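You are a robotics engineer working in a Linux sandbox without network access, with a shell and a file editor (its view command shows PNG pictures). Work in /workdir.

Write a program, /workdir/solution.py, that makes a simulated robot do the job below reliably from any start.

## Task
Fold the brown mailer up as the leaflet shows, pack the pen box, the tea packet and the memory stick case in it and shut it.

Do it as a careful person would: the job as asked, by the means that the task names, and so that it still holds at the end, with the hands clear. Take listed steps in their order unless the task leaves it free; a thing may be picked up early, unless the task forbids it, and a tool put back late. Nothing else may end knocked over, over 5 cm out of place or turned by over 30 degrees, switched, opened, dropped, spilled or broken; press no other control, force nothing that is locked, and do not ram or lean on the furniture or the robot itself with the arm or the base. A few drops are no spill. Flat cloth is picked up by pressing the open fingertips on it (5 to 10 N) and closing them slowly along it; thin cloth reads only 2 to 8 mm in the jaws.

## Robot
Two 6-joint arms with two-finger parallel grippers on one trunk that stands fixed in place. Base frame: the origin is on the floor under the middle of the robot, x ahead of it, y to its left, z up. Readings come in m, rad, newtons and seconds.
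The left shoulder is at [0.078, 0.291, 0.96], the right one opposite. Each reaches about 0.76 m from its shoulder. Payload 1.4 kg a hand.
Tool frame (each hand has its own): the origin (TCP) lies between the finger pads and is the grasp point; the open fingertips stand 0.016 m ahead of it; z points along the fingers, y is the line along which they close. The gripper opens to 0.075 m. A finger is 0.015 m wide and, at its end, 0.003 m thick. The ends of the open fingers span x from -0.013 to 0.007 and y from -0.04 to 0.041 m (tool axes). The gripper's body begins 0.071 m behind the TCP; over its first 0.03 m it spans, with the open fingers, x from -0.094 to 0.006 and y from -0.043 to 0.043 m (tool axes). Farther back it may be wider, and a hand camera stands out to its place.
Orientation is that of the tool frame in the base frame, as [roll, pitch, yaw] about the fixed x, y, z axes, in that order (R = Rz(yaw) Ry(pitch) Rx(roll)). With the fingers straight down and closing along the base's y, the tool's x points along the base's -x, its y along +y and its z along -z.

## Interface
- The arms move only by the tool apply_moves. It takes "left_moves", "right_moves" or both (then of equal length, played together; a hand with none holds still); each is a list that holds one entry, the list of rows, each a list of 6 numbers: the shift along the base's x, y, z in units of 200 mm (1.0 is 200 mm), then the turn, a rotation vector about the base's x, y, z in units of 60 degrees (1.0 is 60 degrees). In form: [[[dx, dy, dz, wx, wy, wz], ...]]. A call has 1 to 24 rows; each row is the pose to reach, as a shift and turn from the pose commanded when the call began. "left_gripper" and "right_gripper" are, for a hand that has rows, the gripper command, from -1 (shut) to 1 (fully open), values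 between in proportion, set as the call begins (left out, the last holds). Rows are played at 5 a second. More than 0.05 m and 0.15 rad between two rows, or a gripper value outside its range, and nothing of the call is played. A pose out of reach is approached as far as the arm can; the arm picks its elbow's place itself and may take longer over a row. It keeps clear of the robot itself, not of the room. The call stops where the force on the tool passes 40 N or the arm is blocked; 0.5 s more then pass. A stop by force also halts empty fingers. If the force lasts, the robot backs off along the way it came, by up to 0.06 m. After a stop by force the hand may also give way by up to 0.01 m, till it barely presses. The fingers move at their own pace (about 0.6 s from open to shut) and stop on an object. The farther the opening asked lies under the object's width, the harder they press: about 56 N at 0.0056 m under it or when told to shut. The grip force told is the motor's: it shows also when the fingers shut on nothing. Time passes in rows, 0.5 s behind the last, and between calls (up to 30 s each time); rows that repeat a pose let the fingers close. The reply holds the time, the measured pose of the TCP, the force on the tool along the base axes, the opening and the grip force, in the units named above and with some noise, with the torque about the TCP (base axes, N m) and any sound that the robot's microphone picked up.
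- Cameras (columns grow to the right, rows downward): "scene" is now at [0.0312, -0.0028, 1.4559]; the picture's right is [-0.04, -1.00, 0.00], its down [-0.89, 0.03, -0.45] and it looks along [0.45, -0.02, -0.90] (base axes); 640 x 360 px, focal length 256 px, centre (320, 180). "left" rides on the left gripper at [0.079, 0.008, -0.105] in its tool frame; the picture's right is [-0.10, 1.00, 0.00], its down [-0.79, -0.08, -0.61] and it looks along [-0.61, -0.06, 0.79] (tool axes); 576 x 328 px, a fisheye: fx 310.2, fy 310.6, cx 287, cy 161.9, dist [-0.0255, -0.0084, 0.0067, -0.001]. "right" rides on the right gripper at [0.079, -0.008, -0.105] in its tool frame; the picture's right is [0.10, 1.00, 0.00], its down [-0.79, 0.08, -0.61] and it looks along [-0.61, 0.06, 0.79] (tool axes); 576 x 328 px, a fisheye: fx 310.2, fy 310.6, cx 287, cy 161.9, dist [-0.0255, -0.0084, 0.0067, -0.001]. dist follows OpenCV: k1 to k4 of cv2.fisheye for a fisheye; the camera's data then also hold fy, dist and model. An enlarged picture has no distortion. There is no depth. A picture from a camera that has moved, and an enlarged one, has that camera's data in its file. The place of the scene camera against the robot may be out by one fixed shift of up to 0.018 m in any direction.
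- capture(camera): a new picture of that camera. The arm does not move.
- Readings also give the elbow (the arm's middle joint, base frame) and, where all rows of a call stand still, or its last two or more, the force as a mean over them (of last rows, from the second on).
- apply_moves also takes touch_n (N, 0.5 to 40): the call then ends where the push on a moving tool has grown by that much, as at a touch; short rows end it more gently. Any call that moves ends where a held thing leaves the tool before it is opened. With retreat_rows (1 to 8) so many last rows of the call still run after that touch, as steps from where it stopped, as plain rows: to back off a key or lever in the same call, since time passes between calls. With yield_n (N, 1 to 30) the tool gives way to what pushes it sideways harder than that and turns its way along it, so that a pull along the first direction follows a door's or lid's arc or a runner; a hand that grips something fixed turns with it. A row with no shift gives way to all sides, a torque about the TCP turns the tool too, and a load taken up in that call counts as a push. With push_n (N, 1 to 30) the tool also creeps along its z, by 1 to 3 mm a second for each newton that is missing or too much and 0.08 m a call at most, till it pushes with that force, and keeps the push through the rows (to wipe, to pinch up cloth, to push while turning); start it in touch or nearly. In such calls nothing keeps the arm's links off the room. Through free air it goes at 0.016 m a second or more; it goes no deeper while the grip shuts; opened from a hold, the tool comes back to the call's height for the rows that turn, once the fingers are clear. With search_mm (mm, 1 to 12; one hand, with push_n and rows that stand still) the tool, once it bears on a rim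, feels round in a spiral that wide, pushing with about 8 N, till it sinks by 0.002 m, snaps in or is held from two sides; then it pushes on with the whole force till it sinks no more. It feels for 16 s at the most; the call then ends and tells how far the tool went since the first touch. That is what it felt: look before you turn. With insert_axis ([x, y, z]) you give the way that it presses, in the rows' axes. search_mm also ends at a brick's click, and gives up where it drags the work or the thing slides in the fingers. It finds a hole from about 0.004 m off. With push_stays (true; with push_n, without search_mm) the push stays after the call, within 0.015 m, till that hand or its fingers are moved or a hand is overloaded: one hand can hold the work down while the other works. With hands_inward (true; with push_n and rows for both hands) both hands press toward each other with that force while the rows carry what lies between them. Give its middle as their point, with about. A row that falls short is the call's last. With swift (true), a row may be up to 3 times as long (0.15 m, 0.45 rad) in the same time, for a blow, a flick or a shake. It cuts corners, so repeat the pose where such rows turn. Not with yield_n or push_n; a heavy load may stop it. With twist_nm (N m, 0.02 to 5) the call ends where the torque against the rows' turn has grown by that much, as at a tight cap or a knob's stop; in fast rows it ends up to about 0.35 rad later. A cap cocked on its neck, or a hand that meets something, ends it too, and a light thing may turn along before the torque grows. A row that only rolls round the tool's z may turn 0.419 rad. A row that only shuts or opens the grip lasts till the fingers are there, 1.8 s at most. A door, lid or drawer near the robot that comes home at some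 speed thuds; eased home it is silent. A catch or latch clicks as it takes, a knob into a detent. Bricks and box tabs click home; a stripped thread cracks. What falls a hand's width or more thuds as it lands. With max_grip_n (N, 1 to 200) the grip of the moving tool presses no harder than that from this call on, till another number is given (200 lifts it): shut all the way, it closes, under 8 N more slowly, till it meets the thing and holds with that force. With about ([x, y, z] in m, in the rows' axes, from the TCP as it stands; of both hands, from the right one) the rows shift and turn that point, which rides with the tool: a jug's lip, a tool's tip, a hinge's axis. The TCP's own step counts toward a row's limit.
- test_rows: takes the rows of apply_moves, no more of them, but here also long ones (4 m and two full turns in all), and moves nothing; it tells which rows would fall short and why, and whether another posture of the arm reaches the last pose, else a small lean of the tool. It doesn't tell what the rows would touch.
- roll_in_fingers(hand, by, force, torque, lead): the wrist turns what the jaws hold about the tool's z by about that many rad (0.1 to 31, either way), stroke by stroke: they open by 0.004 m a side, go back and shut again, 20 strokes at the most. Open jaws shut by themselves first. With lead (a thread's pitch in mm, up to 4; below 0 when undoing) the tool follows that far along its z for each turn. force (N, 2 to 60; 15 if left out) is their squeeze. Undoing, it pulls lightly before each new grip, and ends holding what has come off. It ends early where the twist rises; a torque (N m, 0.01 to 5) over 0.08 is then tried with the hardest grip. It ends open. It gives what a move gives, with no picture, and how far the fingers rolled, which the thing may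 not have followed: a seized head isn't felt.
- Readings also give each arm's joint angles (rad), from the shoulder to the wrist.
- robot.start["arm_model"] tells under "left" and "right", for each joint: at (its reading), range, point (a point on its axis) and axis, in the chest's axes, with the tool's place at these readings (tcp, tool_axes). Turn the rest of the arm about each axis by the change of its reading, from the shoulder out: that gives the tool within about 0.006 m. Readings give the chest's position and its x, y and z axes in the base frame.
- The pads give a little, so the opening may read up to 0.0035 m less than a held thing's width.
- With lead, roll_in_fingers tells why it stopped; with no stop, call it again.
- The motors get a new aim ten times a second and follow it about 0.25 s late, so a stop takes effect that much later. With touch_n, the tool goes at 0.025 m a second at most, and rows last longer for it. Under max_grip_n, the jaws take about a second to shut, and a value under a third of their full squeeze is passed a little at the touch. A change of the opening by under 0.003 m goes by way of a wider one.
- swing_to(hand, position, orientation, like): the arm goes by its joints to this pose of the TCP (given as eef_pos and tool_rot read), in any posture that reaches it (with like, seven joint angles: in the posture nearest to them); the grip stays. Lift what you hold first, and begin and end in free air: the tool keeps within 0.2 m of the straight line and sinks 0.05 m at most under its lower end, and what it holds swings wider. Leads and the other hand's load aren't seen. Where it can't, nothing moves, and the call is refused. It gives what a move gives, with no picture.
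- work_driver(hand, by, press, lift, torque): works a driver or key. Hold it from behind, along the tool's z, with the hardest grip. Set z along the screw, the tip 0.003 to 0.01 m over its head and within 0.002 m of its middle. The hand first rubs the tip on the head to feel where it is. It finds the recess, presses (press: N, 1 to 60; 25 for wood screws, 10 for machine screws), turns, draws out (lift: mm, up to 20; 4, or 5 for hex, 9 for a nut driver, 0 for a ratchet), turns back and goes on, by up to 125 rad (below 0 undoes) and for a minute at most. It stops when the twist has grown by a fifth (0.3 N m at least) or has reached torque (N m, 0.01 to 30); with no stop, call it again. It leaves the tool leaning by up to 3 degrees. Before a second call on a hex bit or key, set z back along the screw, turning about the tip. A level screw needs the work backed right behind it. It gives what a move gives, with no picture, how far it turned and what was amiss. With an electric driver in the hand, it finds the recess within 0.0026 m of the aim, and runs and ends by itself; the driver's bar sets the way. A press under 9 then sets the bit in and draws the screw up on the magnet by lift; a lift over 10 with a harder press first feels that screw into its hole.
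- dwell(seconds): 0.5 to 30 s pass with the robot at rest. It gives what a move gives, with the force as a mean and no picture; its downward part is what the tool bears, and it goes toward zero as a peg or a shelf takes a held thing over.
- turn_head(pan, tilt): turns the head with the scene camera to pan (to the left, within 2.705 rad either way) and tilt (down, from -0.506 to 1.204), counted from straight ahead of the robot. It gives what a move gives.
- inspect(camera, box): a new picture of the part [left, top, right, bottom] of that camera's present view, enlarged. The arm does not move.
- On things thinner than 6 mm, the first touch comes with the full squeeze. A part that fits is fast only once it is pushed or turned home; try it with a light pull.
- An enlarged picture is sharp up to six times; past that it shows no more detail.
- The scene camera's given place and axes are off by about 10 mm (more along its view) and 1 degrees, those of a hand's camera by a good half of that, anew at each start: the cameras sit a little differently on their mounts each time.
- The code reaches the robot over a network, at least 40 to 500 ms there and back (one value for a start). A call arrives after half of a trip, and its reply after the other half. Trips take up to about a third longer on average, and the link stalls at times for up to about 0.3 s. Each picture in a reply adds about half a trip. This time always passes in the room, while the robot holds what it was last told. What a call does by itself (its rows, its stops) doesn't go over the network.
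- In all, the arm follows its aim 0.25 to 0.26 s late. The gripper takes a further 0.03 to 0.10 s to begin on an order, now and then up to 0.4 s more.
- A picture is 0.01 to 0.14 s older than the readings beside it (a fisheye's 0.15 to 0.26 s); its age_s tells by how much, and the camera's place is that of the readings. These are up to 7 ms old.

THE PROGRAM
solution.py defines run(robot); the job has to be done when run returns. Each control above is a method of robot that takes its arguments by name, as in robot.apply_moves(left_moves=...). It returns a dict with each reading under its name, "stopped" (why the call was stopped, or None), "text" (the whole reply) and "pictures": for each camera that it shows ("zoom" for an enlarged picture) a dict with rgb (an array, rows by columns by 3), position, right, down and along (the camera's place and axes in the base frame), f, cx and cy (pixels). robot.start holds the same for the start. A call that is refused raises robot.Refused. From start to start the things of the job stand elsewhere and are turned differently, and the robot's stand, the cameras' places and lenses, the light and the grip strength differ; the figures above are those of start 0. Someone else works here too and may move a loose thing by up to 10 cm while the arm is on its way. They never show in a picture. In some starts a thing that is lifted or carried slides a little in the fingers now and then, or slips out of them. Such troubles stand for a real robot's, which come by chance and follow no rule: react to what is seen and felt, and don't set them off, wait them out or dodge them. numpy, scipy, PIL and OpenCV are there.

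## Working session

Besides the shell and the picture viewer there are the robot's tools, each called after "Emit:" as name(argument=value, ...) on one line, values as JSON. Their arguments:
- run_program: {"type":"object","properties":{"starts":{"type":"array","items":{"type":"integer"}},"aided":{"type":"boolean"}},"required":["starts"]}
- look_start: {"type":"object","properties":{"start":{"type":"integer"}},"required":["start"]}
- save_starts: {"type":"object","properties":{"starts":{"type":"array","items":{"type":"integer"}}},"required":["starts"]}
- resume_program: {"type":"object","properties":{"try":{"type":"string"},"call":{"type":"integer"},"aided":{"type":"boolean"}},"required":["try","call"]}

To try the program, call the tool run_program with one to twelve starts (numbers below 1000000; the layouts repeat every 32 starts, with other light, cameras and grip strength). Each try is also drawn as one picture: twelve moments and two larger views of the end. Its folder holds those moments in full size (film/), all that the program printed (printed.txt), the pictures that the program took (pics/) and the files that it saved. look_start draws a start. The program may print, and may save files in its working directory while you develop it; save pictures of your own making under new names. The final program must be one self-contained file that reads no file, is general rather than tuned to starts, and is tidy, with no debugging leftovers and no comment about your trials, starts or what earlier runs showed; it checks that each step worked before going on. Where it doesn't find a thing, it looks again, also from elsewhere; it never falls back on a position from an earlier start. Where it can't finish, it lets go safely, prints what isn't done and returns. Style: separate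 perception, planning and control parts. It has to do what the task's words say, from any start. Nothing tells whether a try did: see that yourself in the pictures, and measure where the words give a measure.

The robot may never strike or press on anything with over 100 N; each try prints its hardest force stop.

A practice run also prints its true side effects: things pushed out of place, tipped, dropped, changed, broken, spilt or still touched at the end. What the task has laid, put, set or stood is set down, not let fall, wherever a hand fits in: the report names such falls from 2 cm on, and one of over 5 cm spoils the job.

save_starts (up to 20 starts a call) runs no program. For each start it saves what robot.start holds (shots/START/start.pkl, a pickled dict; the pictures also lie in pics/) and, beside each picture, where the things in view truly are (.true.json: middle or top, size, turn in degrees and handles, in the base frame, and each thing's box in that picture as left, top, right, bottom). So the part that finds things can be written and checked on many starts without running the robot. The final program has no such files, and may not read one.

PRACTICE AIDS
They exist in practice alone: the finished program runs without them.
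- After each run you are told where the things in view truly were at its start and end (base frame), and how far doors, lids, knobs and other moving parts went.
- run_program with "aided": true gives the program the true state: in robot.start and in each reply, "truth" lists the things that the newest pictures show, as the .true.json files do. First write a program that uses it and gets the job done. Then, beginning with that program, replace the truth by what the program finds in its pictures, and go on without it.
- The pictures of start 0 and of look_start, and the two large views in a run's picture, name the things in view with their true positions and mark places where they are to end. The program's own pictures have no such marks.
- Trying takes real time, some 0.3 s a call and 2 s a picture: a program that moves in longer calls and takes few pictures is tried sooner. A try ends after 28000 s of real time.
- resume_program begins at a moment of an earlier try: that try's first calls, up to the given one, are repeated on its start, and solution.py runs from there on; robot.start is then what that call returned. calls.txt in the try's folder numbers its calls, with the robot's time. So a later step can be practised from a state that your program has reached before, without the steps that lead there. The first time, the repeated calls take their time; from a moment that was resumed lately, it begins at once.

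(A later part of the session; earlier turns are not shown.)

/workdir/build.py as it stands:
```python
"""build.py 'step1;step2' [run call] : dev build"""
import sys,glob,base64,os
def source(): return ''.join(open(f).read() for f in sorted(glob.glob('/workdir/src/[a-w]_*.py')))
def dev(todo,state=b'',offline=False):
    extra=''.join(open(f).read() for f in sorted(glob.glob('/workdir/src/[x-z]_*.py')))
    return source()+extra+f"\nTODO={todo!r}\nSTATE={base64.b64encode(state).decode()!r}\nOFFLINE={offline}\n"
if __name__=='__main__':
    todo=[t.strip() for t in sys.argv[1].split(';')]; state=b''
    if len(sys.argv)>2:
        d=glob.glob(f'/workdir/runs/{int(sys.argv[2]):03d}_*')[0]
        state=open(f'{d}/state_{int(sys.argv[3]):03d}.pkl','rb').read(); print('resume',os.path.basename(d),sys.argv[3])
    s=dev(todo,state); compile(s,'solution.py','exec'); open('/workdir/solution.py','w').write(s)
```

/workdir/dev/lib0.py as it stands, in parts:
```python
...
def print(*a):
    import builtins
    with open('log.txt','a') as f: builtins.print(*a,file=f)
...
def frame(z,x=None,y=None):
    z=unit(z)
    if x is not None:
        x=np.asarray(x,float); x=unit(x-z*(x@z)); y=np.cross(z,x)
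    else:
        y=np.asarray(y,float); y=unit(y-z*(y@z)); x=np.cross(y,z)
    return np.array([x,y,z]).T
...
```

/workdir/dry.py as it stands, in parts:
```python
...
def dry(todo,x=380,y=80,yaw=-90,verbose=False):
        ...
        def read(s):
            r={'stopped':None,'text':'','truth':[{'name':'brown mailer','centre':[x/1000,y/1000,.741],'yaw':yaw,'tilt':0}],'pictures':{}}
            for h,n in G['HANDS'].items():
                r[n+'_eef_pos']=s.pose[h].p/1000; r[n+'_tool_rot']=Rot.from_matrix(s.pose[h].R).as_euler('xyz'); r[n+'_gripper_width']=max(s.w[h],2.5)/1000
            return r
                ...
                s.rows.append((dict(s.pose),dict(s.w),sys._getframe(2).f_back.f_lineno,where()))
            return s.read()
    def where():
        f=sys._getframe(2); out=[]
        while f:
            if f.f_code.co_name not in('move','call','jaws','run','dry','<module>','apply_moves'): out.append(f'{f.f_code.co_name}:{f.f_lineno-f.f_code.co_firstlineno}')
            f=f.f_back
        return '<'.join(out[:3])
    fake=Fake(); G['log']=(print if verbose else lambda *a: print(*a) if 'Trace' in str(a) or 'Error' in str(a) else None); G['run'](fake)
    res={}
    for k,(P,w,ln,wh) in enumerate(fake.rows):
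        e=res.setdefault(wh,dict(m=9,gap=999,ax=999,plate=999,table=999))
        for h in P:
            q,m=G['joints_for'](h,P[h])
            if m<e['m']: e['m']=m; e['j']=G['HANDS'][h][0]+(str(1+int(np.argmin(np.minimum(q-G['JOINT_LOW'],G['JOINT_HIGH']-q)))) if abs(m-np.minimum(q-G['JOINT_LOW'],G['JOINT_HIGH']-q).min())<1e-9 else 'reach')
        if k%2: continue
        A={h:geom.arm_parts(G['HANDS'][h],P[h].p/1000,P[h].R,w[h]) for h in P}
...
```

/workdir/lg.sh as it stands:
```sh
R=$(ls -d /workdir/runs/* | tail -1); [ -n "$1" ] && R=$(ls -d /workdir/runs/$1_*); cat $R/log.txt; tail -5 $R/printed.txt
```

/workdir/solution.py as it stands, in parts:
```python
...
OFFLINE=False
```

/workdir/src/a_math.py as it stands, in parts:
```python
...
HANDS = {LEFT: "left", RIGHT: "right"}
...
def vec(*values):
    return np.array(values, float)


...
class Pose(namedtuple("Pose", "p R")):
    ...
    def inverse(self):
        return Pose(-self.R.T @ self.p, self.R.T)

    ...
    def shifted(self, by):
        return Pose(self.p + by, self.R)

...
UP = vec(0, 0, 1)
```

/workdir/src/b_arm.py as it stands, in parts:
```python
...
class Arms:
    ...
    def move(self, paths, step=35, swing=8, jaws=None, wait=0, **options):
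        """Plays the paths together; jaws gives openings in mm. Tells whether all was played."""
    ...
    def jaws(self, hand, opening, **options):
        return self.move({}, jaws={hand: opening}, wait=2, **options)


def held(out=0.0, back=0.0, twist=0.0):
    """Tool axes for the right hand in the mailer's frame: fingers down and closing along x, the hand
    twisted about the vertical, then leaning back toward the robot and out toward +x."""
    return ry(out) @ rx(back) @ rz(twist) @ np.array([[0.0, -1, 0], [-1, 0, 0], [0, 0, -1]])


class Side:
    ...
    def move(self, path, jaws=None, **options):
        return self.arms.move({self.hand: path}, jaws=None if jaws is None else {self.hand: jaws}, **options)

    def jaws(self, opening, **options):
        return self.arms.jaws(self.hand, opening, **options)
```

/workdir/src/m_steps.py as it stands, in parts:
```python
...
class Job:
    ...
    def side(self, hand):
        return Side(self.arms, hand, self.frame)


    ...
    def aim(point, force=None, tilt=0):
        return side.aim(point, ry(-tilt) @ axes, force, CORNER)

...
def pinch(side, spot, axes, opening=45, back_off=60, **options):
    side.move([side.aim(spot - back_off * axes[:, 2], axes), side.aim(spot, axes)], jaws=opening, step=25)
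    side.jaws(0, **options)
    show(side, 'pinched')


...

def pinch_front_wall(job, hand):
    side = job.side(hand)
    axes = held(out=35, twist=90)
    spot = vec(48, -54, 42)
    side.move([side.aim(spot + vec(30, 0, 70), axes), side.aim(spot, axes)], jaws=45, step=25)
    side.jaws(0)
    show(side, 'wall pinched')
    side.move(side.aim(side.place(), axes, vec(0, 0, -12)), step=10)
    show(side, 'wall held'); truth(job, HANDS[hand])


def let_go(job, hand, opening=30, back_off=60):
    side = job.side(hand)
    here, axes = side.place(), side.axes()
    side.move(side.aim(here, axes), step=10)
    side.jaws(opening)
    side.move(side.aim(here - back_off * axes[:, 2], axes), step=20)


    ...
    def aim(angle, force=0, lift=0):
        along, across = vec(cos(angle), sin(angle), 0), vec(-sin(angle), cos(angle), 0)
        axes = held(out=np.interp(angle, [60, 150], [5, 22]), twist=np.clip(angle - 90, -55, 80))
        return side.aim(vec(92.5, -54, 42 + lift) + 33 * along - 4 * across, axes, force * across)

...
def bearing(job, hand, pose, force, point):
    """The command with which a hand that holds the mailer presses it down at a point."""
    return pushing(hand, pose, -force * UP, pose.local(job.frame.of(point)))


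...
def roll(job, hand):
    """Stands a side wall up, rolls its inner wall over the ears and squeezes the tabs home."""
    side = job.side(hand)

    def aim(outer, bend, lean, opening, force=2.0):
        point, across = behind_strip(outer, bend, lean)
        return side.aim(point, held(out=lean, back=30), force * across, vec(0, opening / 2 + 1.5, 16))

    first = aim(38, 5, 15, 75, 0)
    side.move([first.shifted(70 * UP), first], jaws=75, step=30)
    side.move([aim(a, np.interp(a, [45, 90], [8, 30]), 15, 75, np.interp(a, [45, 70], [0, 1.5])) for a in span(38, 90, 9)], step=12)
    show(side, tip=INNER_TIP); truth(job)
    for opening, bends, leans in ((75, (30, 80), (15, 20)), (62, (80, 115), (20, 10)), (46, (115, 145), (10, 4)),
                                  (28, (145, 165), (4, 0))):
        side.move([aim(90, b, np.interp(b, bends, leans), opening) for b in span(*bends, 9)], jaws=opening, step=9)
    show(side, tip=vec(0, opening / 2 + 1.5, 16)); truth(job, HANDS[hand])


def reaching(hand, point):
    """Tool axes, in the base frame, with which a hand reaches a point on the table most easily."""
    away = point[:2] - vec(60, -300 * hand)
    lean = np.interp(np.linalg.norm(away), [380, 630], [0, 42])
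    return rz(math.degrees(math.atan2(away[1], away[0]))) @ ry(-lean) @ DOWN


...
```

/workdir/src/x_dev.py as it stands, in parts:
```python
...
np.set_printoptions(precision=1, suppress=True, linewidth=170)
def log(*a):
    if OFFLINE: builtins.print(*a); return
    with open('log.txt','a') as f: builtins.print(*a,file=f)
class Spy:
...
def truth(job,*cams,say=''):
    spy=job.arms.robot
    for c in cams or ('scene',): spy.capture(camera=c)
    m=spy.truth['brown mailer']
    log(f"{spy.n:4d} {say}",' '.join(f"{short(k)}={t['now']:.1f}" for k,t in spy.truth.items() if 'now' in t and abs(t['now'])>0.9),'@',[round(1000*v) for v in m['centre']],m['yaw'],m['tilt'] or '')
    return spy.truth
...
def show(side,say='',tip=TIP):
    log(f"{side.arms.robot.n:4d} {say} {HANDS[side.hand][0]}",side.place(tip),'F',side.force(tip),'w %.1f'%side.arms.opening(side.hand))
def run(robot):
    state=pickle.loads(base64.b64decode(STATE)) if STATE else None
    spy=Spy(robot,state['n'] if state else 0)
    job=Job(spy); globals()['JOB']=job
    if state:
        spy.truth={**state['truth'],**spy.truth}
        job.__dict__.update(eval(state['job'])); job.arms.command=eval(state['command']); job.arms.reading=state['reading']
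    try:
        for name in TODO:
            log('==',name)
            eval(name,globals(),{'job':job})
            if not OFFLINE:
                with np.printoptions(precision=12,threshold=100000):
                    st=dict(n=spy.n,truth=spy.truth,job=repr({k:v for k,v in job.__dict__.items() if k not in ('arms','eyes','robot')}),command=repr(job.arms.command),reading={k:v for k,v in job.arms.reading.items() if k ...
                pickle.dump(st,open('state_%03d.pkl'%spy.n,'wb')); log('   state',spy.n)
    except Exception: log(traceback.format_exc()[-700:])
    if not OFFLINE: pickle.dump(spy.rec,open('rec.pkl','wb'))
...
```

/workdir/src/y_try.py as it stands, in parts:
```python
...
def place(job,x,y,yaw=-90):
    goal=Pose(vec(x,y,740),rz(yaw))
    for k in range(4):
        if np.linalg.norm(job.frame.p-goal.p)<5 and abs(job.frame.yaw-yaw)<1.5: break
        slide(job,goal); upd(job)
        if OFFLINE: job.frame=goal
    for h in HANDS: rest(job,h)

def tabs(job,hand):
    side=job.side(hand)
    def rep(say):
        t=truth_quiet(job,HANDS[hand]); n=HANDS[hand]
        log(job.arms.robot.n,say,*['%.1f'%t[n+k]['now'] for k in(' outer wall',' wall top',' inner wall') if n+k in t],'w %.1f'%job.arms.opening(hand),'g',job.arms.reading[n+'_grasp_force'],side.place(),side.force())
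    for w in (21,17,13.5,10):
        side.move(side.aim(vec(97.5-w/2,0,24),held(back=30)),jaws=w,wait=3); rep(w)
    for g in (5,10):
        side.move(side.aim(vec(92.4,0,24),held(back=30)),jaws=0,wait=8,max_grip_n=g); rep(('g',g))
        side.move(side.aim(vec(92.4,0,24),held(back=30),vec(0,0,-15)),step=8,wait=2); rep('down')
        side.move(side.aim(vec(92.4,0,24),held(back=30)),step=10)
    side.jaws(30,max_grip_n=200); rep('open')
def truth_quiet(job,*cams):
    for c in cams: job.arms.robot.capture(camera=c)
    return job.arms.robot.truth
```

```bash
cd /workdir && sh lg.sh | cut -c1-200
```

```text
== upd(job)
 197  Rfe=94.8 FW=89.7 Riw=1.2 Row=43.4 Rwt=1.2 Rbe=84.4 Lfe=95.1 BW=88.4 Lbe=87.7 Rw=1.2 @ [400, 63, 741] -108.0 
   state 197
== roll(job,RIGHT)
 199  r [ 70.8  -0.4 126.6] F [-1.5  0.4 -1.5] w 74.6
 200  Rfe=94.8 FW=89.7 Riw=12.7 Row=90.4 Rwt=14.4 Rbe=84.4 Lfe=95.1 BW=88.5 Lbe=87.8 Rw=1.2 @ [400, 63, 741] -108.0 
 204  r [71.   1.8 30.2] F [ 1.7  0.3 -2.1] w 27.9
 205  Rfe=89.7 FW=89.7 Riw=63.6 Row=89.3 Rwt=98.3 Rbe=89.7 Lfe=95.1 BW=88.6 Lbe=87.9 Rw=1.2 @ [400, 63, 741] -108.0 
   state 205
== tabs(job,RIGHT)
207 21 89.2 95.8 67.0 w 22.6 g 16.8 [84.   1.1 30.1] [-0.2  0.7 -2.4]
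209 17 89.2 90.8 73.8 w 21.5 g 29.7 [84.7  1.6 30.3] [-0.1  0.6 -2.3]
  !! 210 stopped in row 4 (right hand): the held thing left the tool; the commanded pose is now the measured one
^^^^^^^^^^^^^^^^^^^^^^^^^^^^^^^^^^^
  File "solution.py", line 253, in move
    return self.arms.move({self.hand: path}, jaws=None if jaws is None else {self.hand: jaws}, **options)
           ~~~~~~~~~~~~~~^^^^^^^^^^^^^^^^^^^^^^^^^^^^^^^^^^^^^^^^^^^^^^^^^^^^^^^^^^^^^^^^^^^^^^^^^^^^^^^^
  File "solution.py", line 212, in move
    self.reading = self.robot.apply_moves(**options)
                   ~~~~~~~~~~~~~~~~~~~~~~^^^^^^^^^^^
  File "solution.py", line 616, in call
    if r.get('stopped') and name=='apply_moves' and 'touch_n' not in k: raise RuntimeError('stopped')
                                                                        ^^^^^^^^^^^^^^^^^^^^^^^^^^^^^
RuntimeError: stopped
```

```bash
cd /workdir && python3 - <<'E'
s=open('src/x_dev.py').read()
s=s.replace("and 'touch_n' not in k: raise","and 'touch_n' not in k and 'left the tool' not in r['stopped']: raise")
s=s.replace("log(traceback.format_exc()[-700:])","log(*[l[:150] for l in traceback.format_exc().split('\\n')[5:] if l.startswith(('  File','<run','R','T','V','K','N','I','A','F'))][-5:],sep='\\n')")
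s=s.replace("def log(*a):\n    if OFFLINE: builtins.print(*a); return\n    with open('log.txt','a') as f: builtins.print(*a,file=f)","def log(*a,**k):\n    if OFFLINE: builtins.print(*a,**k); return\n    with open('log.txt','a') as f: builtins.print(*a,file=f,**k)")
open('src/x_dev.py','w').write(s)
s=open('dry.py').read()
s=s.replace("lambda *a: print(*a) if 'Trace' in str(a) or 'Error' in str(a) else None","lambda *a,**k: print(*a,**k) if 'File' in str(a) else None")
open('dry.py','w').write(s)
s=open('src/y_try.py').read()
a=s.index("    for w in (21"); b=s.index("def truth_quiet")
s=s[:a]+'''    at=lambda f=None,out=0: side.aim(vec(92.4,0,24),held(out=out,back=30),f)
    side.move(at(),jaws=0,wait=6,max_grip_n=200); rep('full')
    side.move(at(),jaws=0,wait=3); rep('full')
    for g in (20,10,5):
        side.move(at(),jaws=0,wait=8,max_grip_n=g); rep(('g',g))
    side.move(at(vec(0,0,-15)),step=8,wait=2); rep('down')
    side.move(at(vec(0,0,-15),-5),step=8,wait=2); rep('tilt')
    side.move(at(),step=10); rep('back')
    side.jaws(30,max_grip_n=200); rep('open')
'''+s[b:]
open('src/y_try.py','w').write(s)
E
python3 build.py "tabs(job,RIGHT)" 42 205
```

```text
resume 042_start9 205
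```

Emit:
resume_program(try="042_start9", call=205, aided=true)

```text
start 9: the program ran to its end; ended at 340 s after 18 calls; force stops 0; side effects: mailer left back ear is still touched; picture: runs/043_start9/film.png
truly, at the start (base frame, m): brown mailer middle [0.386, 0.118, 0.741], turned -95.0 degrees; pen box middle [0.492, -0.293, 0.748], turned -81.0 degrees; brown mailer inside top [0.39, 0.118, 0.743], turned -95.0 degrees; tea packet middle [0.329, -0.28, 0.748], turned 95.0 degrees; memory stick case middle [0.601, -0.323, 0.748], turned 50.0 degrees; brown mailer right front ear middle [0.288, 0.01, 0.741], turned to -0.0 degrees (shut 90.0, open 0.0); brown mailer front wall middle [0.297, 0.126, 0.741], turned to 0.0 degrees (shut 90.0, open 0.0); brown mailer right inner wall middle [0.368, -0.089, 0.741], turned to 0.0 degrees (shut 90.0, open 0.0); brown mailer right outer wall middle [0.375, -0.013, 0.741], turned to -0.0 degrees (shut 90.0, open 0.0); brown mailer right wall top middle [0.372, -0.051, 0.741], turned to 0.0 degrees (shut 90.0, open 0.0); brown mailer right back ear middle [0.464, -0.005, 0.741], turned to 0.0 degrees (shut 90.0, open 0.0); brown mailer left front ear middle [0.308, 0.242, 0.741], turned to -0.0 degrees (shut 90.0, open 0.0); brown mailer back wall middle [0.475, 0.111, 0.741], turned to -0.0 degrees (shut 90.0, open 0.0); brown mailer left outer wall middle [0.397, 0.249, 0.741], turned to -0.0 degrees (shut 90.0, open 0.0); brown mailer left wall top middle [0.4, 0.288, 0.741], turned to 0.0 degrees (shut 90.0, open 0.0); brown mailer left back ear middle [0.483, 0.227, 0.741], turned to 0.0 degrees (shut 90.0, open 0.0)
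truly, at the end (base frame, m): brown mailer middle [0.4, 0.065, 0.741], turned -110.0 degrees; pen box middle [0.492, -0.293, 0.748], turned -81.0 degrees; brown mailer inside top [0.404, 0.063, 0.743], turned -110.0 degrees; tea packet middle [0.329, -0.28, 0.748], turned 95.0 degrees; memory stick case middle [0.601, -0.323, 0.748], turned 50.0 degrees; brown mailer right outer wall middle [0.368, -0.025, 0.777], turned to 89.7 degrees (shut 90.0, open 0.0); brown mailer right inner wall middle [0.37, -0.019, 0.779], turned to 98.1 degrees (shut 90.0, open 0.0); brown mailer left back ear middle [0.461, 0.141, 0.776], turned to 90.0 degrees (shut 90.0, open 0.0); brown mailer right front ear middle [0.34, -0.012, 0.776], turned to 89.5 degrees (shut 90.0, open 0.0); brown mailer right wall top middle [0.369, -0.022, 0.813], turned to 81.9 degrees (shut 90.0, open 0.0); brown mailer left front ear middle [0.403, 0.16, 0.776], turned to 95.0 degrees (shut 90.0, open 0.0); brown mailer left outer wall middle [0.445, 0.188, 0.742], turned to 0.1 degrees (shut 90.0, open 0.0); brown mailer left lid wing middle [0.491, 0.15, 0.864], turned to 0.1 degrees (shut 90.0, open 0.0); brown mailer left wall top middle [0.459, 0.225, 0.742], turned to 0.2 degrees (shut 90.0, open 0.0); brown mailer back wall middle [0.452, 0.046, 0.777], turned to 89.2 degrees (shut 90.0, open 0.0); brown mailer front wall middle [0.349, 0.083, 0.777], turned to 89.6 degrees (shut 90.0, open 0.0)
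truly, parts that move: brown mailer right front ear turns from 90 (shut) to 0 (open) degrees: -0 at the start, -0 to 94.8 on the way, 89.5 at the end; brown mailer front wall turns from 90 (shut) to 0 (open) degrees: 0 at the start, 0 to 89.7 on the way, 89.6 at the end; brown mailer right inner wall turns from 90 (shut) to 0 (open) degrees: 0 at the start, 0 to 110.3 on the way, 98.1 at the end; brown mailer right outer wall turns from 90 (shut) to 0 (open) degrees: -0 at the start, -0 to 90.4 on the way, 89.7 at the end; brown mailer right wall top turns from 90 (shut) to 0 (open) degrees: 0 at the start, 0 to 98.3 on the way, 81.9 at the end; brown mailer right back ear turns from 90 (shut) to 0 (open) degrees: 0 at the start, 0 to 90.1 on the way, 89.5 at the end; brown mailer left front ear turns from 90 (shut) to 0 (open) degrees: -0 at the start, -0 to 95.1 on the way, 95 at the end; brown mailer back wall turns from 90 (shut) to 0 (open) degrees: -0 at the start, -0 to 89.2 on the way, 89.2 at the end
```

```bash
cd /workdir && sh lg.sh | cut -c1-200
```

```text
== tabs(job,RIGHT)
207 full 89.9 69.8 110.3 w 8.7 g 49.9 [88.9 -0.6 32. ] [-0.7  1.5 -3.8]
209 full 89.9 69.8 110.3 w 8.7 g 50.0 [88.9 -0.6 32. ] [-0.7  1.5 -3.8]
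211 ('g', 20) 90.0 69.7 110.3 w 9.3 g 21.5 [88.8 -0.7 32. ] [-0.7  1.5 -3.8]
213 ('g', 10) 90.0 69.7 110.3 w 9.3 g 11.6 [88.8 -0.7 32. ] [-0.7  1.5 -3.9]
215 ('g', 5) 90.0 69.8 110.2 w 9.6 g 6.2 [88.8 -0.7 32. ] [-0.7  1.5 -3.8]
  !! 216 heard: click, click
217 down 89.7 81.8 98.5 w 10.3 g 4.8 [91.2 -5.   9.9] [ 2.3 -1.5 -8. ]
219 tilt 90.3 81.8 98.5 w 9.8 g 3.8 [90.9 -8.3  8.1] [ 2.  -0.6 -8.2]
221 back 89.7 81.9 98.4 w 10.3 g 3.8 [88.6 -4.1 10.9] [ 2.4 -1.3  7. ]
223 open 89.7 81.9 98.1 w 30.0 g 0.0 [90.3 -0.9 21. ] [ 0.8 -0.4  1.8]
   state 223
```

```bash
cd /workdir && python3 - <<'E'
import pickle
for n,name,r in pickle.load(open('runs/043_start9/rec.pkl','rb')):
    if n==216: print({k:v for k,v in r.items() if not k.startswith(('left_','right_','truth'))})
s=open('src/m_steps.py').read()
a=s.index("    show(side, tip=vec(0, opening / 2 + 1.5, 16)); truth(job, HANDS[hand])"); b=s.index('def reaching(')
s=s[:a]+'''    axes = held(back=30)
    side.move(side.aim(vec(92.4, 0, 24), axes), jaws=0, wait=4, max_grip_n=200)
    side.move(side.aim(vec(92.4, 0, 24), axes), jaws=0, wait=4, max_grip_n=5)
    show(side); truth(job, HANDS[hand])
    side.move(side.aim(vec(92.4, 0, 18), axes, vec(0, 0, -7)), step=6, wait=1)
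    show(side); truth(job, HANDS[hand])
    side.move(side.aim(side.place(), axes), jaws=30, wait=2, max_grip_n=200)
    side.move(side.aim(vec(92.4, -30, 110), axes), step=20)
    truth(job, HANDS[hand])


'''+s[b:]
a=s.index('def pinch_front_wall('); b=s.index('def let_go(')
s=s[:a]+'''def pinch_front_wall(job, hand):
    """Takes the front wall between the jaws, sets the mailer straight by it and presses it on the table."""
    axes = held(out=35, twist=90)
    pinch(job.side(hand), vec(48, -54, 42), axes, back_off=75, max_grip_n=200)
    grip = job.frame.inverse() @ job.arms.pose(hand)
    job.frame = job.stand
    pose = job.frame @ grip
    job.arms.move({hand: [pose.shifted(2 * UP), bearing(job, hand, pose, 12, vec(20 * hand, -54, 0))]}, step=12, swing=4)
    show(job.side(hand), 'wall held'); truth(job, HANDS[hand])


'''+s[b:]
open('src/m_steps.py','w').write(s)
E
T='let_go(job,LEFT);setattr(job,"stand",Pose(vec(400,50,740),rz(-90)));rest(job,LEFT,190);rest(job,RIGHT,190);upd(job);pinch_front_wall(job,RIGHT);upd(job);crease_strip(job,LEFT);upd(job);roll(job,LEFT);let_go(job,RIGHT);rest(job,LEFT,190);rest(job,RIGHT,190);upd(job,"left","right","scene")'
python3 dry.py "${T#*;}" 400,50,-90 ; python3 build.py "$T" 43 223
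```

```text
{'stopped': None, 'clock': 334.9, "right joints allow a turn about the tool's z of": [0.873, -3.316], 'chest position': [-0.0004, 0.0002, 0.96], 'chest axes': [[1.0, 0.0, 0.0003], [0.0, 1.0, 0.0], [-0.0003, 0.0, 1.0]], 'head pan, tilt': [0.201, 1.152], 'heard': 'click, click'}
POSE (400.0, 50.0, -90.0)
resume 043_start9 223
```

Emit:
resume_program(try="043_start9", call=223, aided=true)

```text
start 9: the program ran to its end; ended at 409 s after 46 calls; force stops 0; side effects: none; picture: runs/044_start9/film.png
truly, at the start (base frame, m): brown mailer middle [0.386, 0.118, 0.741], turned -95.0 degrees; pen box middle [0.492, -0.293, 0.748], turned -81.0 degrees; brown mailer inside top [0.39, 0.118, 0.743], turned -95.0 degrees; tea packet middle [0.329, -0.28, 0.748], turned 95.0 degrees; memory stick case middle [0.601, -0.323, 0.748], turned 50.0 degrees; brown mailer right front ear middle [0.288, 0.01, 0.741], turned to -0.0 degrees (shut 90.0, open 0.0); brown mailer front wall middle [0.297, 0.126, 0.741], turned to 0.0 degrees (shut 90.0, open 0.0); brown mailer right inner wall middle [0.368, -0.089, 0.741], turned to 0.0 degrees (shut 90.0, open 0.0); brown mailer right outer wall middle [0.375, -0.013, 0.741], turned to -0.0 degrees (shut 90.0, open 0.0); brown mailer right wall top middle [0.372, -0.051, 0.741], turned to 0.0 degrees (shut 90.0, open 0.0); brown mailer right back ear middle [0.464, -0.005, 0.741], turned to 0.0 degrees (shut 90.0, open 0.0); brown mailer left front ear middle [0.308, 0.242, 0.741], turned to -0.0 degrees (shut 90.0, open 0.0); brown mailer back wall middle [0.475, 0.111, 0.741], turned to -0.0 degrees (shut 90.0, open 0.0); brown mailer left outer wall middle [0.397, 0.249, 0.741], turned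 to -0.0 degrees (shut 90.0, open 0.0); brown mailer left wall top middle [0.4, 0.288, 0.741], turned to 0.0 degrees (shut 90.0, open 0.0); brown mailer left back ear middle [0.483, 0.227, 0.741], turned to 0.0 degrees (shut 90.0, open 0.0)
truly, at the end (base frame, m): brown mailer middle [0.394, 0.041, 0.741], turned -93.0 degrees; pen box middle [0.492, -0.293, 0.748], turned -81.0 degrees; brown mailer inside top [0.398, 0.041, 0.743], turned -93.0 degrees; tea packet middle [0.329, -0.28, 0.748], turned 95.0 degrees; memory stick case middle [0.601, -0.323, 0.748], turned 50.0 degrees; brown mailer right lid wing middle [0.456, -0.073, 0.864], turned to 1.1 degrees (shut 90.0, open 0.0); brown mailer left lid wing middle [0.47, 0.148, 0.863], turned to 0.1 degrees (shut 90.0, open 0.0); brown mailer left wall top middle [0.402, 0.181, 0.801], turned to 46.1 degrees (shut 90.0, open 0.0); brown mailer left inner wall middle [0.4, 0.147, 0.814], turned to 65.4 degrees (shut 90.0, open 0.0); brown mailer right wall top middle [0.388, -0.051, 0.813], turned to 82.1 degrees (shut 90.0, open 0.0); brown mailer left outer wall middle [0.401, 0.159, 0.769], turned to 51.4 degrees (shut 90.0, open 0.0); brown mailer right outer wall middle [0.388, -0.055, 0.777], turned to 89.7 degrees (shut 90.0, open 0.0); brown mailer left front ear middle [0.37, 0.135, 0.775], turned to 90.0 degrees (shut 90.0, open 0.0); brown mailer right inner wall middle [0.389, -0.048, 0.779], turned to 97.3 degrees (shut 90.0, open 0.0); brown mailer right back ear middle [0.423, -0.053, 0.778], turned to 89.9 degrees (shut 90.0, open 0.0); brown mailer left back ear middle [0.434, 0.132, 0.778], turned to 88.2 degrees (shut 90.0, open 0.0)
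truly, parts that move: brown mailer right front ear turns from 90 (shut) to 0 (open) degrees: -0 at the start, -0 to 90 on the way, 89.5 at the end; brown mailer front wall turns from 90 (shut) to 0 (open) degrees: 0 at the start, 0 to 91.1 on the way, 91.1 at the end; brown mailer right inner wall turns from 90 (shut) to 0 (open) degrees: 0 at the start, 0 to 110.3 on the way, 97.3 at the end; brown mailer right outer wall turns from 90 (shut) to 0 (open) degrees: -0 at the start, -0 to 90.3 on the way, 89.7 at the end; brown mailer right wall top turns from 90 (shut) to 0 (open) degrees: 0 at the start, 0 to 98.3 on the way, 82.1 at the end; brown mailer right back ear turns from 90 (shut) to 0 (open) degrees: 0 at the start, 0 to 89.9 on the way, 89.9 at the end; brown mailer left front ear turns from 90 (shut) to 0 (open) degrees: -0 at the start, -0 to 95.1 on the way, 90 at the end; brown mailer back wall turns from 90 (shut) to 0 (open) degrees: -0 at the start, -0 to 89.2 on the way, 82.6 at the end
```

```bash
cd /workdir && sh lg.sh | cut -c1-200
```

```text
== let_go(job,LEFT)
   state 226
== setattr(job,"stand",Pose(vec(400,50,740),rz(-90)))
   state 226
== rest(job,LEFT,190)
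   state 227
== rest(job,RIGHT,190)
   state 228
== upd(job)
 229  Rfe=89.5 FW=89.6 Riw=97.7 Row=89.6 Rwt=81.7 Rbe=89.5 Lfe=95.0 BW=82.5 Lbe=90.5 Rw=1.2 @ [399, 65, 741] -110.0 
   state 229
== pinch_front_wall(job,RIGHT)
 231 pinched r [ 47.1 -53.8  45.2] F [-0.8  0.2 -1.7] w 2.4
 232 wall held r [ 53.7 -56.2  41.1] F [  0.2  -0.1 -12.2] w 2.4
 233  Rfe=89.5 FW=91.1 Riw=97.2 Row=89.7 Rwt=82.1 Rbe=89.9 Lfe=95.0 BW=82.5 Lbe=90.5 Rw=1.2 @ [397, 46, 741] -93.0 
   state 233
== upd(job)
 234  Rfe=89.5 FW=91.1 Riw=97.2 Row=89.7 Rwt=82.1 Rbe=89.9 Lfe=95.0 BW=82.5 Lbe=90.5 Rw=1.2 @ [397, 46, 741] -93.0 
   state 234
== crease_strip(job,LEFT)
 236  Rfe=89.5 FW=91.1 Riw=97.2 Row=89.7 Rwt=82.1 Rbe=89.9 Lfe=95.0 BW=82.5 Lbe=90.5 Rw=1.2 @ [390, 41, 767] -93.0 2
 238  l [231.4   5.4   6.8] F [-3.3  0.8 -2.5] w 0.1
 239  Rfe=89.5 FW=91.1 Riw=97.2 Row=89.7 Rwt=82.1 Rbe=89.9 Lfe=95.0 BW=82.5 Low=4.5 Lwt=3.6 Lbe=90.5 Liw=3.3 Rw=1.2 @ [391, 41, 741] -93.0 
 240  l [195.5   3.   81.4] F [-1.4 -0.7  0.3] w 0.1
 241  Rfe=89.5 FW=91.1 Riw=97.2 Row=89.7 Rwt=82.1 Rbe=89.9 Lfe=95.0 BW=82.5 Low=29.0 Lwt=11.2 Lbe=90.5 Liw=10.4 Rw=1.2 @ [391, 41, 741] -93.0 
 242  l [ 68.1  -2.  119.8] F [-2.8  0.3 -1.1] w 0.1
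 243  Rfe=89.5 FW=91.1 Riw=97.2 Row=89.7 Rwt=82.1 Rbe=89.9 Lfe=95.0 BW=82.5 Low=90.5 Lwt=18.7 Lbe=91.3 Liw=12.8 Rw=1.2 @ [391, 41, 741] -93.0 
 245  Rfe=89.5 FW=91.1 Riw=97.2 Row=89.7 Rwt=82.1 Rbe=89.9 Lfe=95.0 BW=82.5 Low=90.5 Lwt=5.9 Lbe=91.3 Liw=1.4 Rw=1.2 @ [392, 41, 741] -93.0 
   state 245
== upd(job)
 246  Rfe=89.5 FW=91.1 Riw=97.2 Row=89.7 Rwt=82.1 Rbe=89.9 Lfe=95.0 BW=82.5 Low=90.5 Lwt=5.9 Lbe=91.3 Liw=1.4 Rw=1.2 @ [392, 41, 741] -93.0 
   state 246
== roll(job,LEFT)
 248  l [ 73.4  -2.3 123.8] F [-1.9  0.7 -1.5] w 75.1
 249  Rfe=89.5 FW=91.1 Riw=97.2 Row=89.7 Rwt=82.1 Rbe=89.9 Lfe=95.0 BW=82.5 Low=90.5 Lwt=17.2 Lbe=91.3 Liw=10.5 Rw=1.2 @ [392, 41, 741] -93.0 
 255  l [87.6  3.6 30.3] F [ 0.3  1.6 -3.5] w 9.3
 256  Rfe=89.5 FW=91.1 Riw=97.2 Row=89.7 Rwt=82.1 Rbe=89.9 Lfe=90.0 BW=82.6 Low=90.3 Lwt=67.1 Lbe=90.0 Liw=112.9 Rw=1.2 @ [394, 41, 741] -94.0 
 257  l [88.6  3.5 24.3] F [ -0.    1.6 -10.6] w 9.6
 258  Rfe=89.5 FW=91.1 Riw=97.2 Row=89.7 Rwt=82.1 Rbe=89.9 Lfe=90.0 BW=82.6 Low=90.3 Lwt=68.2 Lbe=90.0 Liw=111.7 Rw=1.2 @ [394, 41, 741] -94.0 
 261  Rfe=89.5 FW=91.1 Riw=97.2 Row=89.7 Rwt=82.1 Rbe=89.9 Lfe=90.0 BW=82.6 Low=51.5 Lwt=46.2 Lbe=88.2 Liw=65.4 Rw=1.2 @ [394, 41, 741] -94.0 
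   state 261
== let_go(job,RIGHT)
   state 264
== rest(job,LEFT,190)
   state 265
== rest(job,RIGHT,190)
   state 266
== upd(job,"left","right","scene")
 269  Rfe=89.5 FW=91.1 Riw=97.3 Row=89.7 Rwt=82.1 Rbe=89.9 Lfe=90.0 BW=82.6 Low=51.4 Lwt=46.1 Lbe=88.2 Liw=65.4 Rw=1.1 @ [394, 41, 741] -93.0 
   state 269
```

```bash
cd /workdir && ls && wc -l src/* && cat src/a_math.py src/b_arm.py
```

```text
build.py
dev
dry.py
lg.sh
mont.py
pics
runs
shots
solution.py
src
start0
v
   98 src/a_math.py
  159 src/b_arm.py
  347 src/m_steps.py
   55 src/x_dev.py
   30 src/y_try.py
  689 total
"""Folds the roll-end mailer, packs three things in it and shuts it.

Lengths are in mm and angles in degrees, except where the robot is spoken to.
The mailer's frame lies on the table under the middle of its base: x to the
robot's right, y toward the lid, z up.
"""
import math
from collections import namedtuple

import cv2
import numpy as np
from scipy.optimize import least_squares
from scipy.spatial.transform import Rotation

LEFT, RIGHT = -1, 1
HANDS = {LEFT: "left", RIGHT: "right"}


class Failed(Exception):
    """A step of the job could not be done."""


# ---------------------------------------------------------------- geometry

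def vec(*values):
    return np.array(values, float)


def unit(v):
    return np.asarray(v, float) / np.linalg.norm(v)


def sin(angle):
    return np.sin(np.radians(angle))


def cos(angle):
    return np.cos(np.radians(angle))


def wrap(angle, period=360.0):
    return (angle + period / 2) % period - period / 2


def turn(rotation_vector):
    return Rotation.from_rotvec(np.radians(rotation_vector)).as_matrix()


def turn_of(matrix):
    return np.degrees(Rotation.from_matrix(matrix).as_rotvec())


def rx(angle):
    return turn([angle, 0, 0])


def ry(angle):
    return turn([0, angle, 0])


def rz(angle):
    return turn([0, 0, angle])


def span(first, last, step):
    """Even steps from just after first to last."""
    return np.linspace(first, last, int(math.ceil(abs(last - first) / step - 1e-9)) + 1)[1:]


class Pose(namedtuple("Pose", "p R")):
    """A place and axes."""

    def __matmul__(self, other):
        return Pose(self.p + self.R @ other.p, self.R @ other.R)

    def inverse(self):
        return Pose(-self.R.T @ self.p, self.R.T)

    def of(self, points):
        return np.asarray(points, float) @ self.R.T + self.p

    def local(self, points):
        return (np.asarray(points, float) - self.p) @ self.R

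    def shifted(self, by):
        return Pose(self.p + by, self.R)

    def toward(self, other, part):
        return Pose(self.p + (other.p - self.p) * part, turn(turn_of(other.R @ self.R.T) * part) @ self.R)

    @property
    def yaw(self):
        return math.degrees(math.atan2(self.R[1, 0], self.R[0, 0]))


SAME = Pose(np.zeros(3), np.eye(3))
UP = vec(0, 0, 1)


# ---------------------------------------------------------------- the arms

DOWN = np.diag([-1.0, 1.0, -1.0])
TIP = vec(0, 0, 16)
JOINT_LOW = vec(-2.583, -1.536, 0.035, -1.536, 0.035, -2.059)
JOINT_HIGH = vec(3.019, 2.059, 3.054, 1.536, 3.107, 2.059)
JOINT_STIFFNESS = vec(72, 72, 72, 12, 12, 10) * 1000
UPPER_ARM, FOREARM, FOREARM_BEND = 264.0, math.hypot(245, 60), math.atan2(60, 245)


def joints_for(hand, pose):
    """The joint angles (rad) of a tool pose, and how far they are from their limits."""
    wrist = pose.of([-44, 0, -166.4]) - vec(60, -300 * hand, 960)
    heading = math.atan2(wrist[1], wrist[0])
    ahead = vec(math.cos(heading), math.sin(heading), 0)
    aside = vec(-ahead[1], ahead[0], 0)
    fingers = pose.R[:, 2]
    pitch = math.atan2(-fingers[2], fingers @ ahead)
    out = wrist @ ahead - 20 - 74 * math.cos(pitch)
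    height = wrist[2] + 74 * math.sin(pitch)
    spare = UPPER_ARM + FOREARM - math.hypot(out, height)
    reach = float(np.clip(math.hypot(out, height), 50, UPPER_ARM + FOREARM - 1))
    slope = math.atan2(height, out)
    upper = slope + math.acos((UPPER_ARM ** 2 + reach ** 2 - FOREARM ** 2) / (2 * UPPER_ARM * reach))
    fore = FOREARM_BEND - slope + math.acos((FOREARM ** 2 + reach ** 2 - UPPER_ARM ** 2) / (2 * FOREARM * reach))
    cross_axis = np.cross(aside, ahead * math.cos(pitch) - UP * math.sin(pitch))
    roll = math.atan2(np.cross(pose.R[:, 0], cross_axis) @ fingers, cross_axis @ pose.R[:, 0])
    q = vec(heading * hand, math.pi / 2 - upper, fore + upper, pitch - fore,
            math.pi / 2 + math.asin(np.clip(fingers @ aside, -1, 1)), -roll * hand)
    return q, min((q - JOINT_LOW).min(), (JOINT_HIGH - q).min(), spare / 100)


def arm_at(hand, q):
    """The joints' places and axes, and the tool's pose, at these joint angles."""
    y = -300 * hand
    places = [(60, y, 920), (80, y, 960), (80, y, 1224), (325, y, 1284), (325, y, 1210), (325, y, 1210)]
    axes = [(0, 0, hand), (0, 1, 0), (0, 1, 0), (0, 1, 0), (1, 0, 0), (0, 0, -hand)]
    moved, joints = SAME, []
    for place, axis, angle in zip(places, axes, np.degrees(q) - [0, 0, 90, 90, 90, 0]):
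        joints.append((moved.of(place), moved.R @ axis))
        swing = turn(vec(*axis) * angle)
        moved = moved @ Pose(place - swing @ place, swing)
    places, axes = map(np.array, zip(*joints))
    return places, axes, moved @ Pose(vec(281, y, 1043.6), DOWN)


def pushing(hand, pose, force, tip=TIP):
    """The command that makes the soft arm rest at this pose while its tip exerts this force."""
    q, _ = joints_for(hand, pose)
    places, axes, free = arm_at(hand, q)
    bent = arm_at(hand, q + np.cross(axes, free.of(tip) - places) @ force / JOINT_STIFFNESS)[2]
    return Pose(pose.p + bent.p - free.p, bent.R @ free.R.T @ pose.R)


def exerted(hand, command, reached, tip=TIP):
    """The force at the tip that keeps the soft arm this far from its command."""
    q, _ = joints_for(hand, reached)
    places, axes, tool = arm_at(hand, q)
    weight = vec(1, 1, 1, 3, 3, 3)
    levers = np.cross(axes, tool.of(tip) - places) * weight[:, None]
    torques = JOINT_STIFFNESS * (joints_for(hand, command)[0] - q) * weight
    return np.linalg.lstsq(levers, torques, rcond=None)[0]


# ---------------------------------------------------------------- control

class Arms:
    """Moves the two hands along lists of poses and keeps the readings."""

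    def __init__(self, robot):
        self.robot = robot
        self.reading = robot.start
        self.command = {hand: self.pose(hand) for hand in HANDS}

    def pose(self, hand):
        name = HANDS[hand]
        return Pose(vec(*self.reading[name + "_eef_pos"]) * 1000,
                    Rotation.from_euler("xyz", self.reading[name + "_tool_rot"]).as_matrix())

    def opening(self, hand):
        return self.reading[HANDS[hand] + "_gripper_width"] * 1000

    def force(self, hand, tip=TIP):
        return exerted(hand, self.command[hand], self.pose(hand), tip)

    def rows(self, paths, step, swing):
        rows = {hand: [] for hand in paths}
        now = {hand: self.command[hand] for hand in paths}
        for k in range(max(map(len, paths.values()))):
            goal = {hand: path[min(k, len(path) - 1)] for hand, path in paths.items()}
            count = max(1, *(math.ceil(max(np.linalg.norm(goal[hand].p - now[hand].p) / step,
                                           np.linalg.norm(turn_of(goal[hand].R @ now[hand].R.T)) / swing))
                             for hand in paths))
            for hand in paths:
                rows[hand] += [now[hand].toward(goal[hand], i / count) for i in range(1, count + 1)]
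            now = goal
        return rows

    def move(self, paths, step=35, swing=8, jaws=None, wait=0, **options):
        """Plays the paths together; jaws gives openings in mm. Tells whether all was played."""
        jaws = jaws or {}
        paths = {hand: path if isinstance(path, list) else [path] for hand, path in paths.items()}
        paths.update({hand: [self.command[hand]] for hand in jaws if hand not in paths})
        rows = {hand: poses + poses[-1:] * wait for hand, poses in self.rows(paths, step, swing).items()}
        for hand, opening in jaws.items():
            options[HANDS[hand] + "_gripper"] = float(np.clip(opening / 37.5 - 1, -1, 1))
        for first in range(0, max(map(len, rows.values())), 24):
            for hand, poses in rows.items():
                start = self.command[hand]
                options[HANDS[hand] + "_moves"] = [[
                    [*((pose.p - start.p) / 200).tolist(), *(turn_of(pose.R @ start.R.T) / 60).tolist()]
                    for pose in poses[first:first + 24]]]
            self.reading = self.robot.apply_moves(**options)
            if self.reading["stopped"] or any("out of reach" in key for key in self.reading):
                self.command.update({hand: self.pose(hand) for hand in rows})
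                return False
            self.command.update({hand: poses[first:first + 24][-1] for hand, poses in rows.items()})
        return True

    def jaws(self, hand, opening, **options):
        return self.move({}, jaws={hand: opening}, wait=2, **options)


def held(out=0.0, back=0.0, twist=0.0):
    """Tool axes for the right hand in the mailer's frame: fingers down and closing along x, the hand
    twisted about the vertical, then leaning back toward the robot and out toward +x."""
    return ry(out) @ rx(back) @ rz(twist) @ np.array([[0.0, -1, 0], [-1, 0, 0], [0, 0, -1]])


class Side:
    """One hand at work in the mailer's frame, which is mirrored for the left hand."""

    def __init__(self, arms, hand, frame):
        self.arms, self.hand, self.frame = arms, hand, frame
        self.mirror = vec(hand, 1, 1)

    def aim(self, point, axes, force=None, tip=TIP):
        """The command that puts the tool's point tip at this point, exerting this force."""
        tip = tip * vec(1, self.hand, 1)
        R = self.frame.R @ (self.mirror[:, None] * axes * vec(1, self.hand, 1))
        pose = Pose(self.frame.of(point * self.mirror) - R @ tip, R)
        return pose if force is None else pushing(self.hand, pose, self.frame.R @ (force * self.mirror), tip)

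    def place(self, tip=TIP):
        return self.frame.local(self.arms.pose(self.hand).of(tip * vec(1, self.hand, 1))) * self.mirror

    def axes(self):
        return self.mirror[:, None] * (self.frame.R.T @ self.arms.pose(self.hand).R) * vec(1, self.hand, 1)

    def force(self, tip=TIP):
        return self.arms.force(self.hand, tip * vec(1, self.hand, 1)) @ self.frame.R * self.mirror

    def move(self, path, jaws=None, **options):
        return self.arms.move({self.hand: path}, jaws=None if jaws is None else {self.hand: jaws}, **options)

    def jaws(self, opening, **options):
        return self.arms.jaws(self.hand, opening, **options)
```

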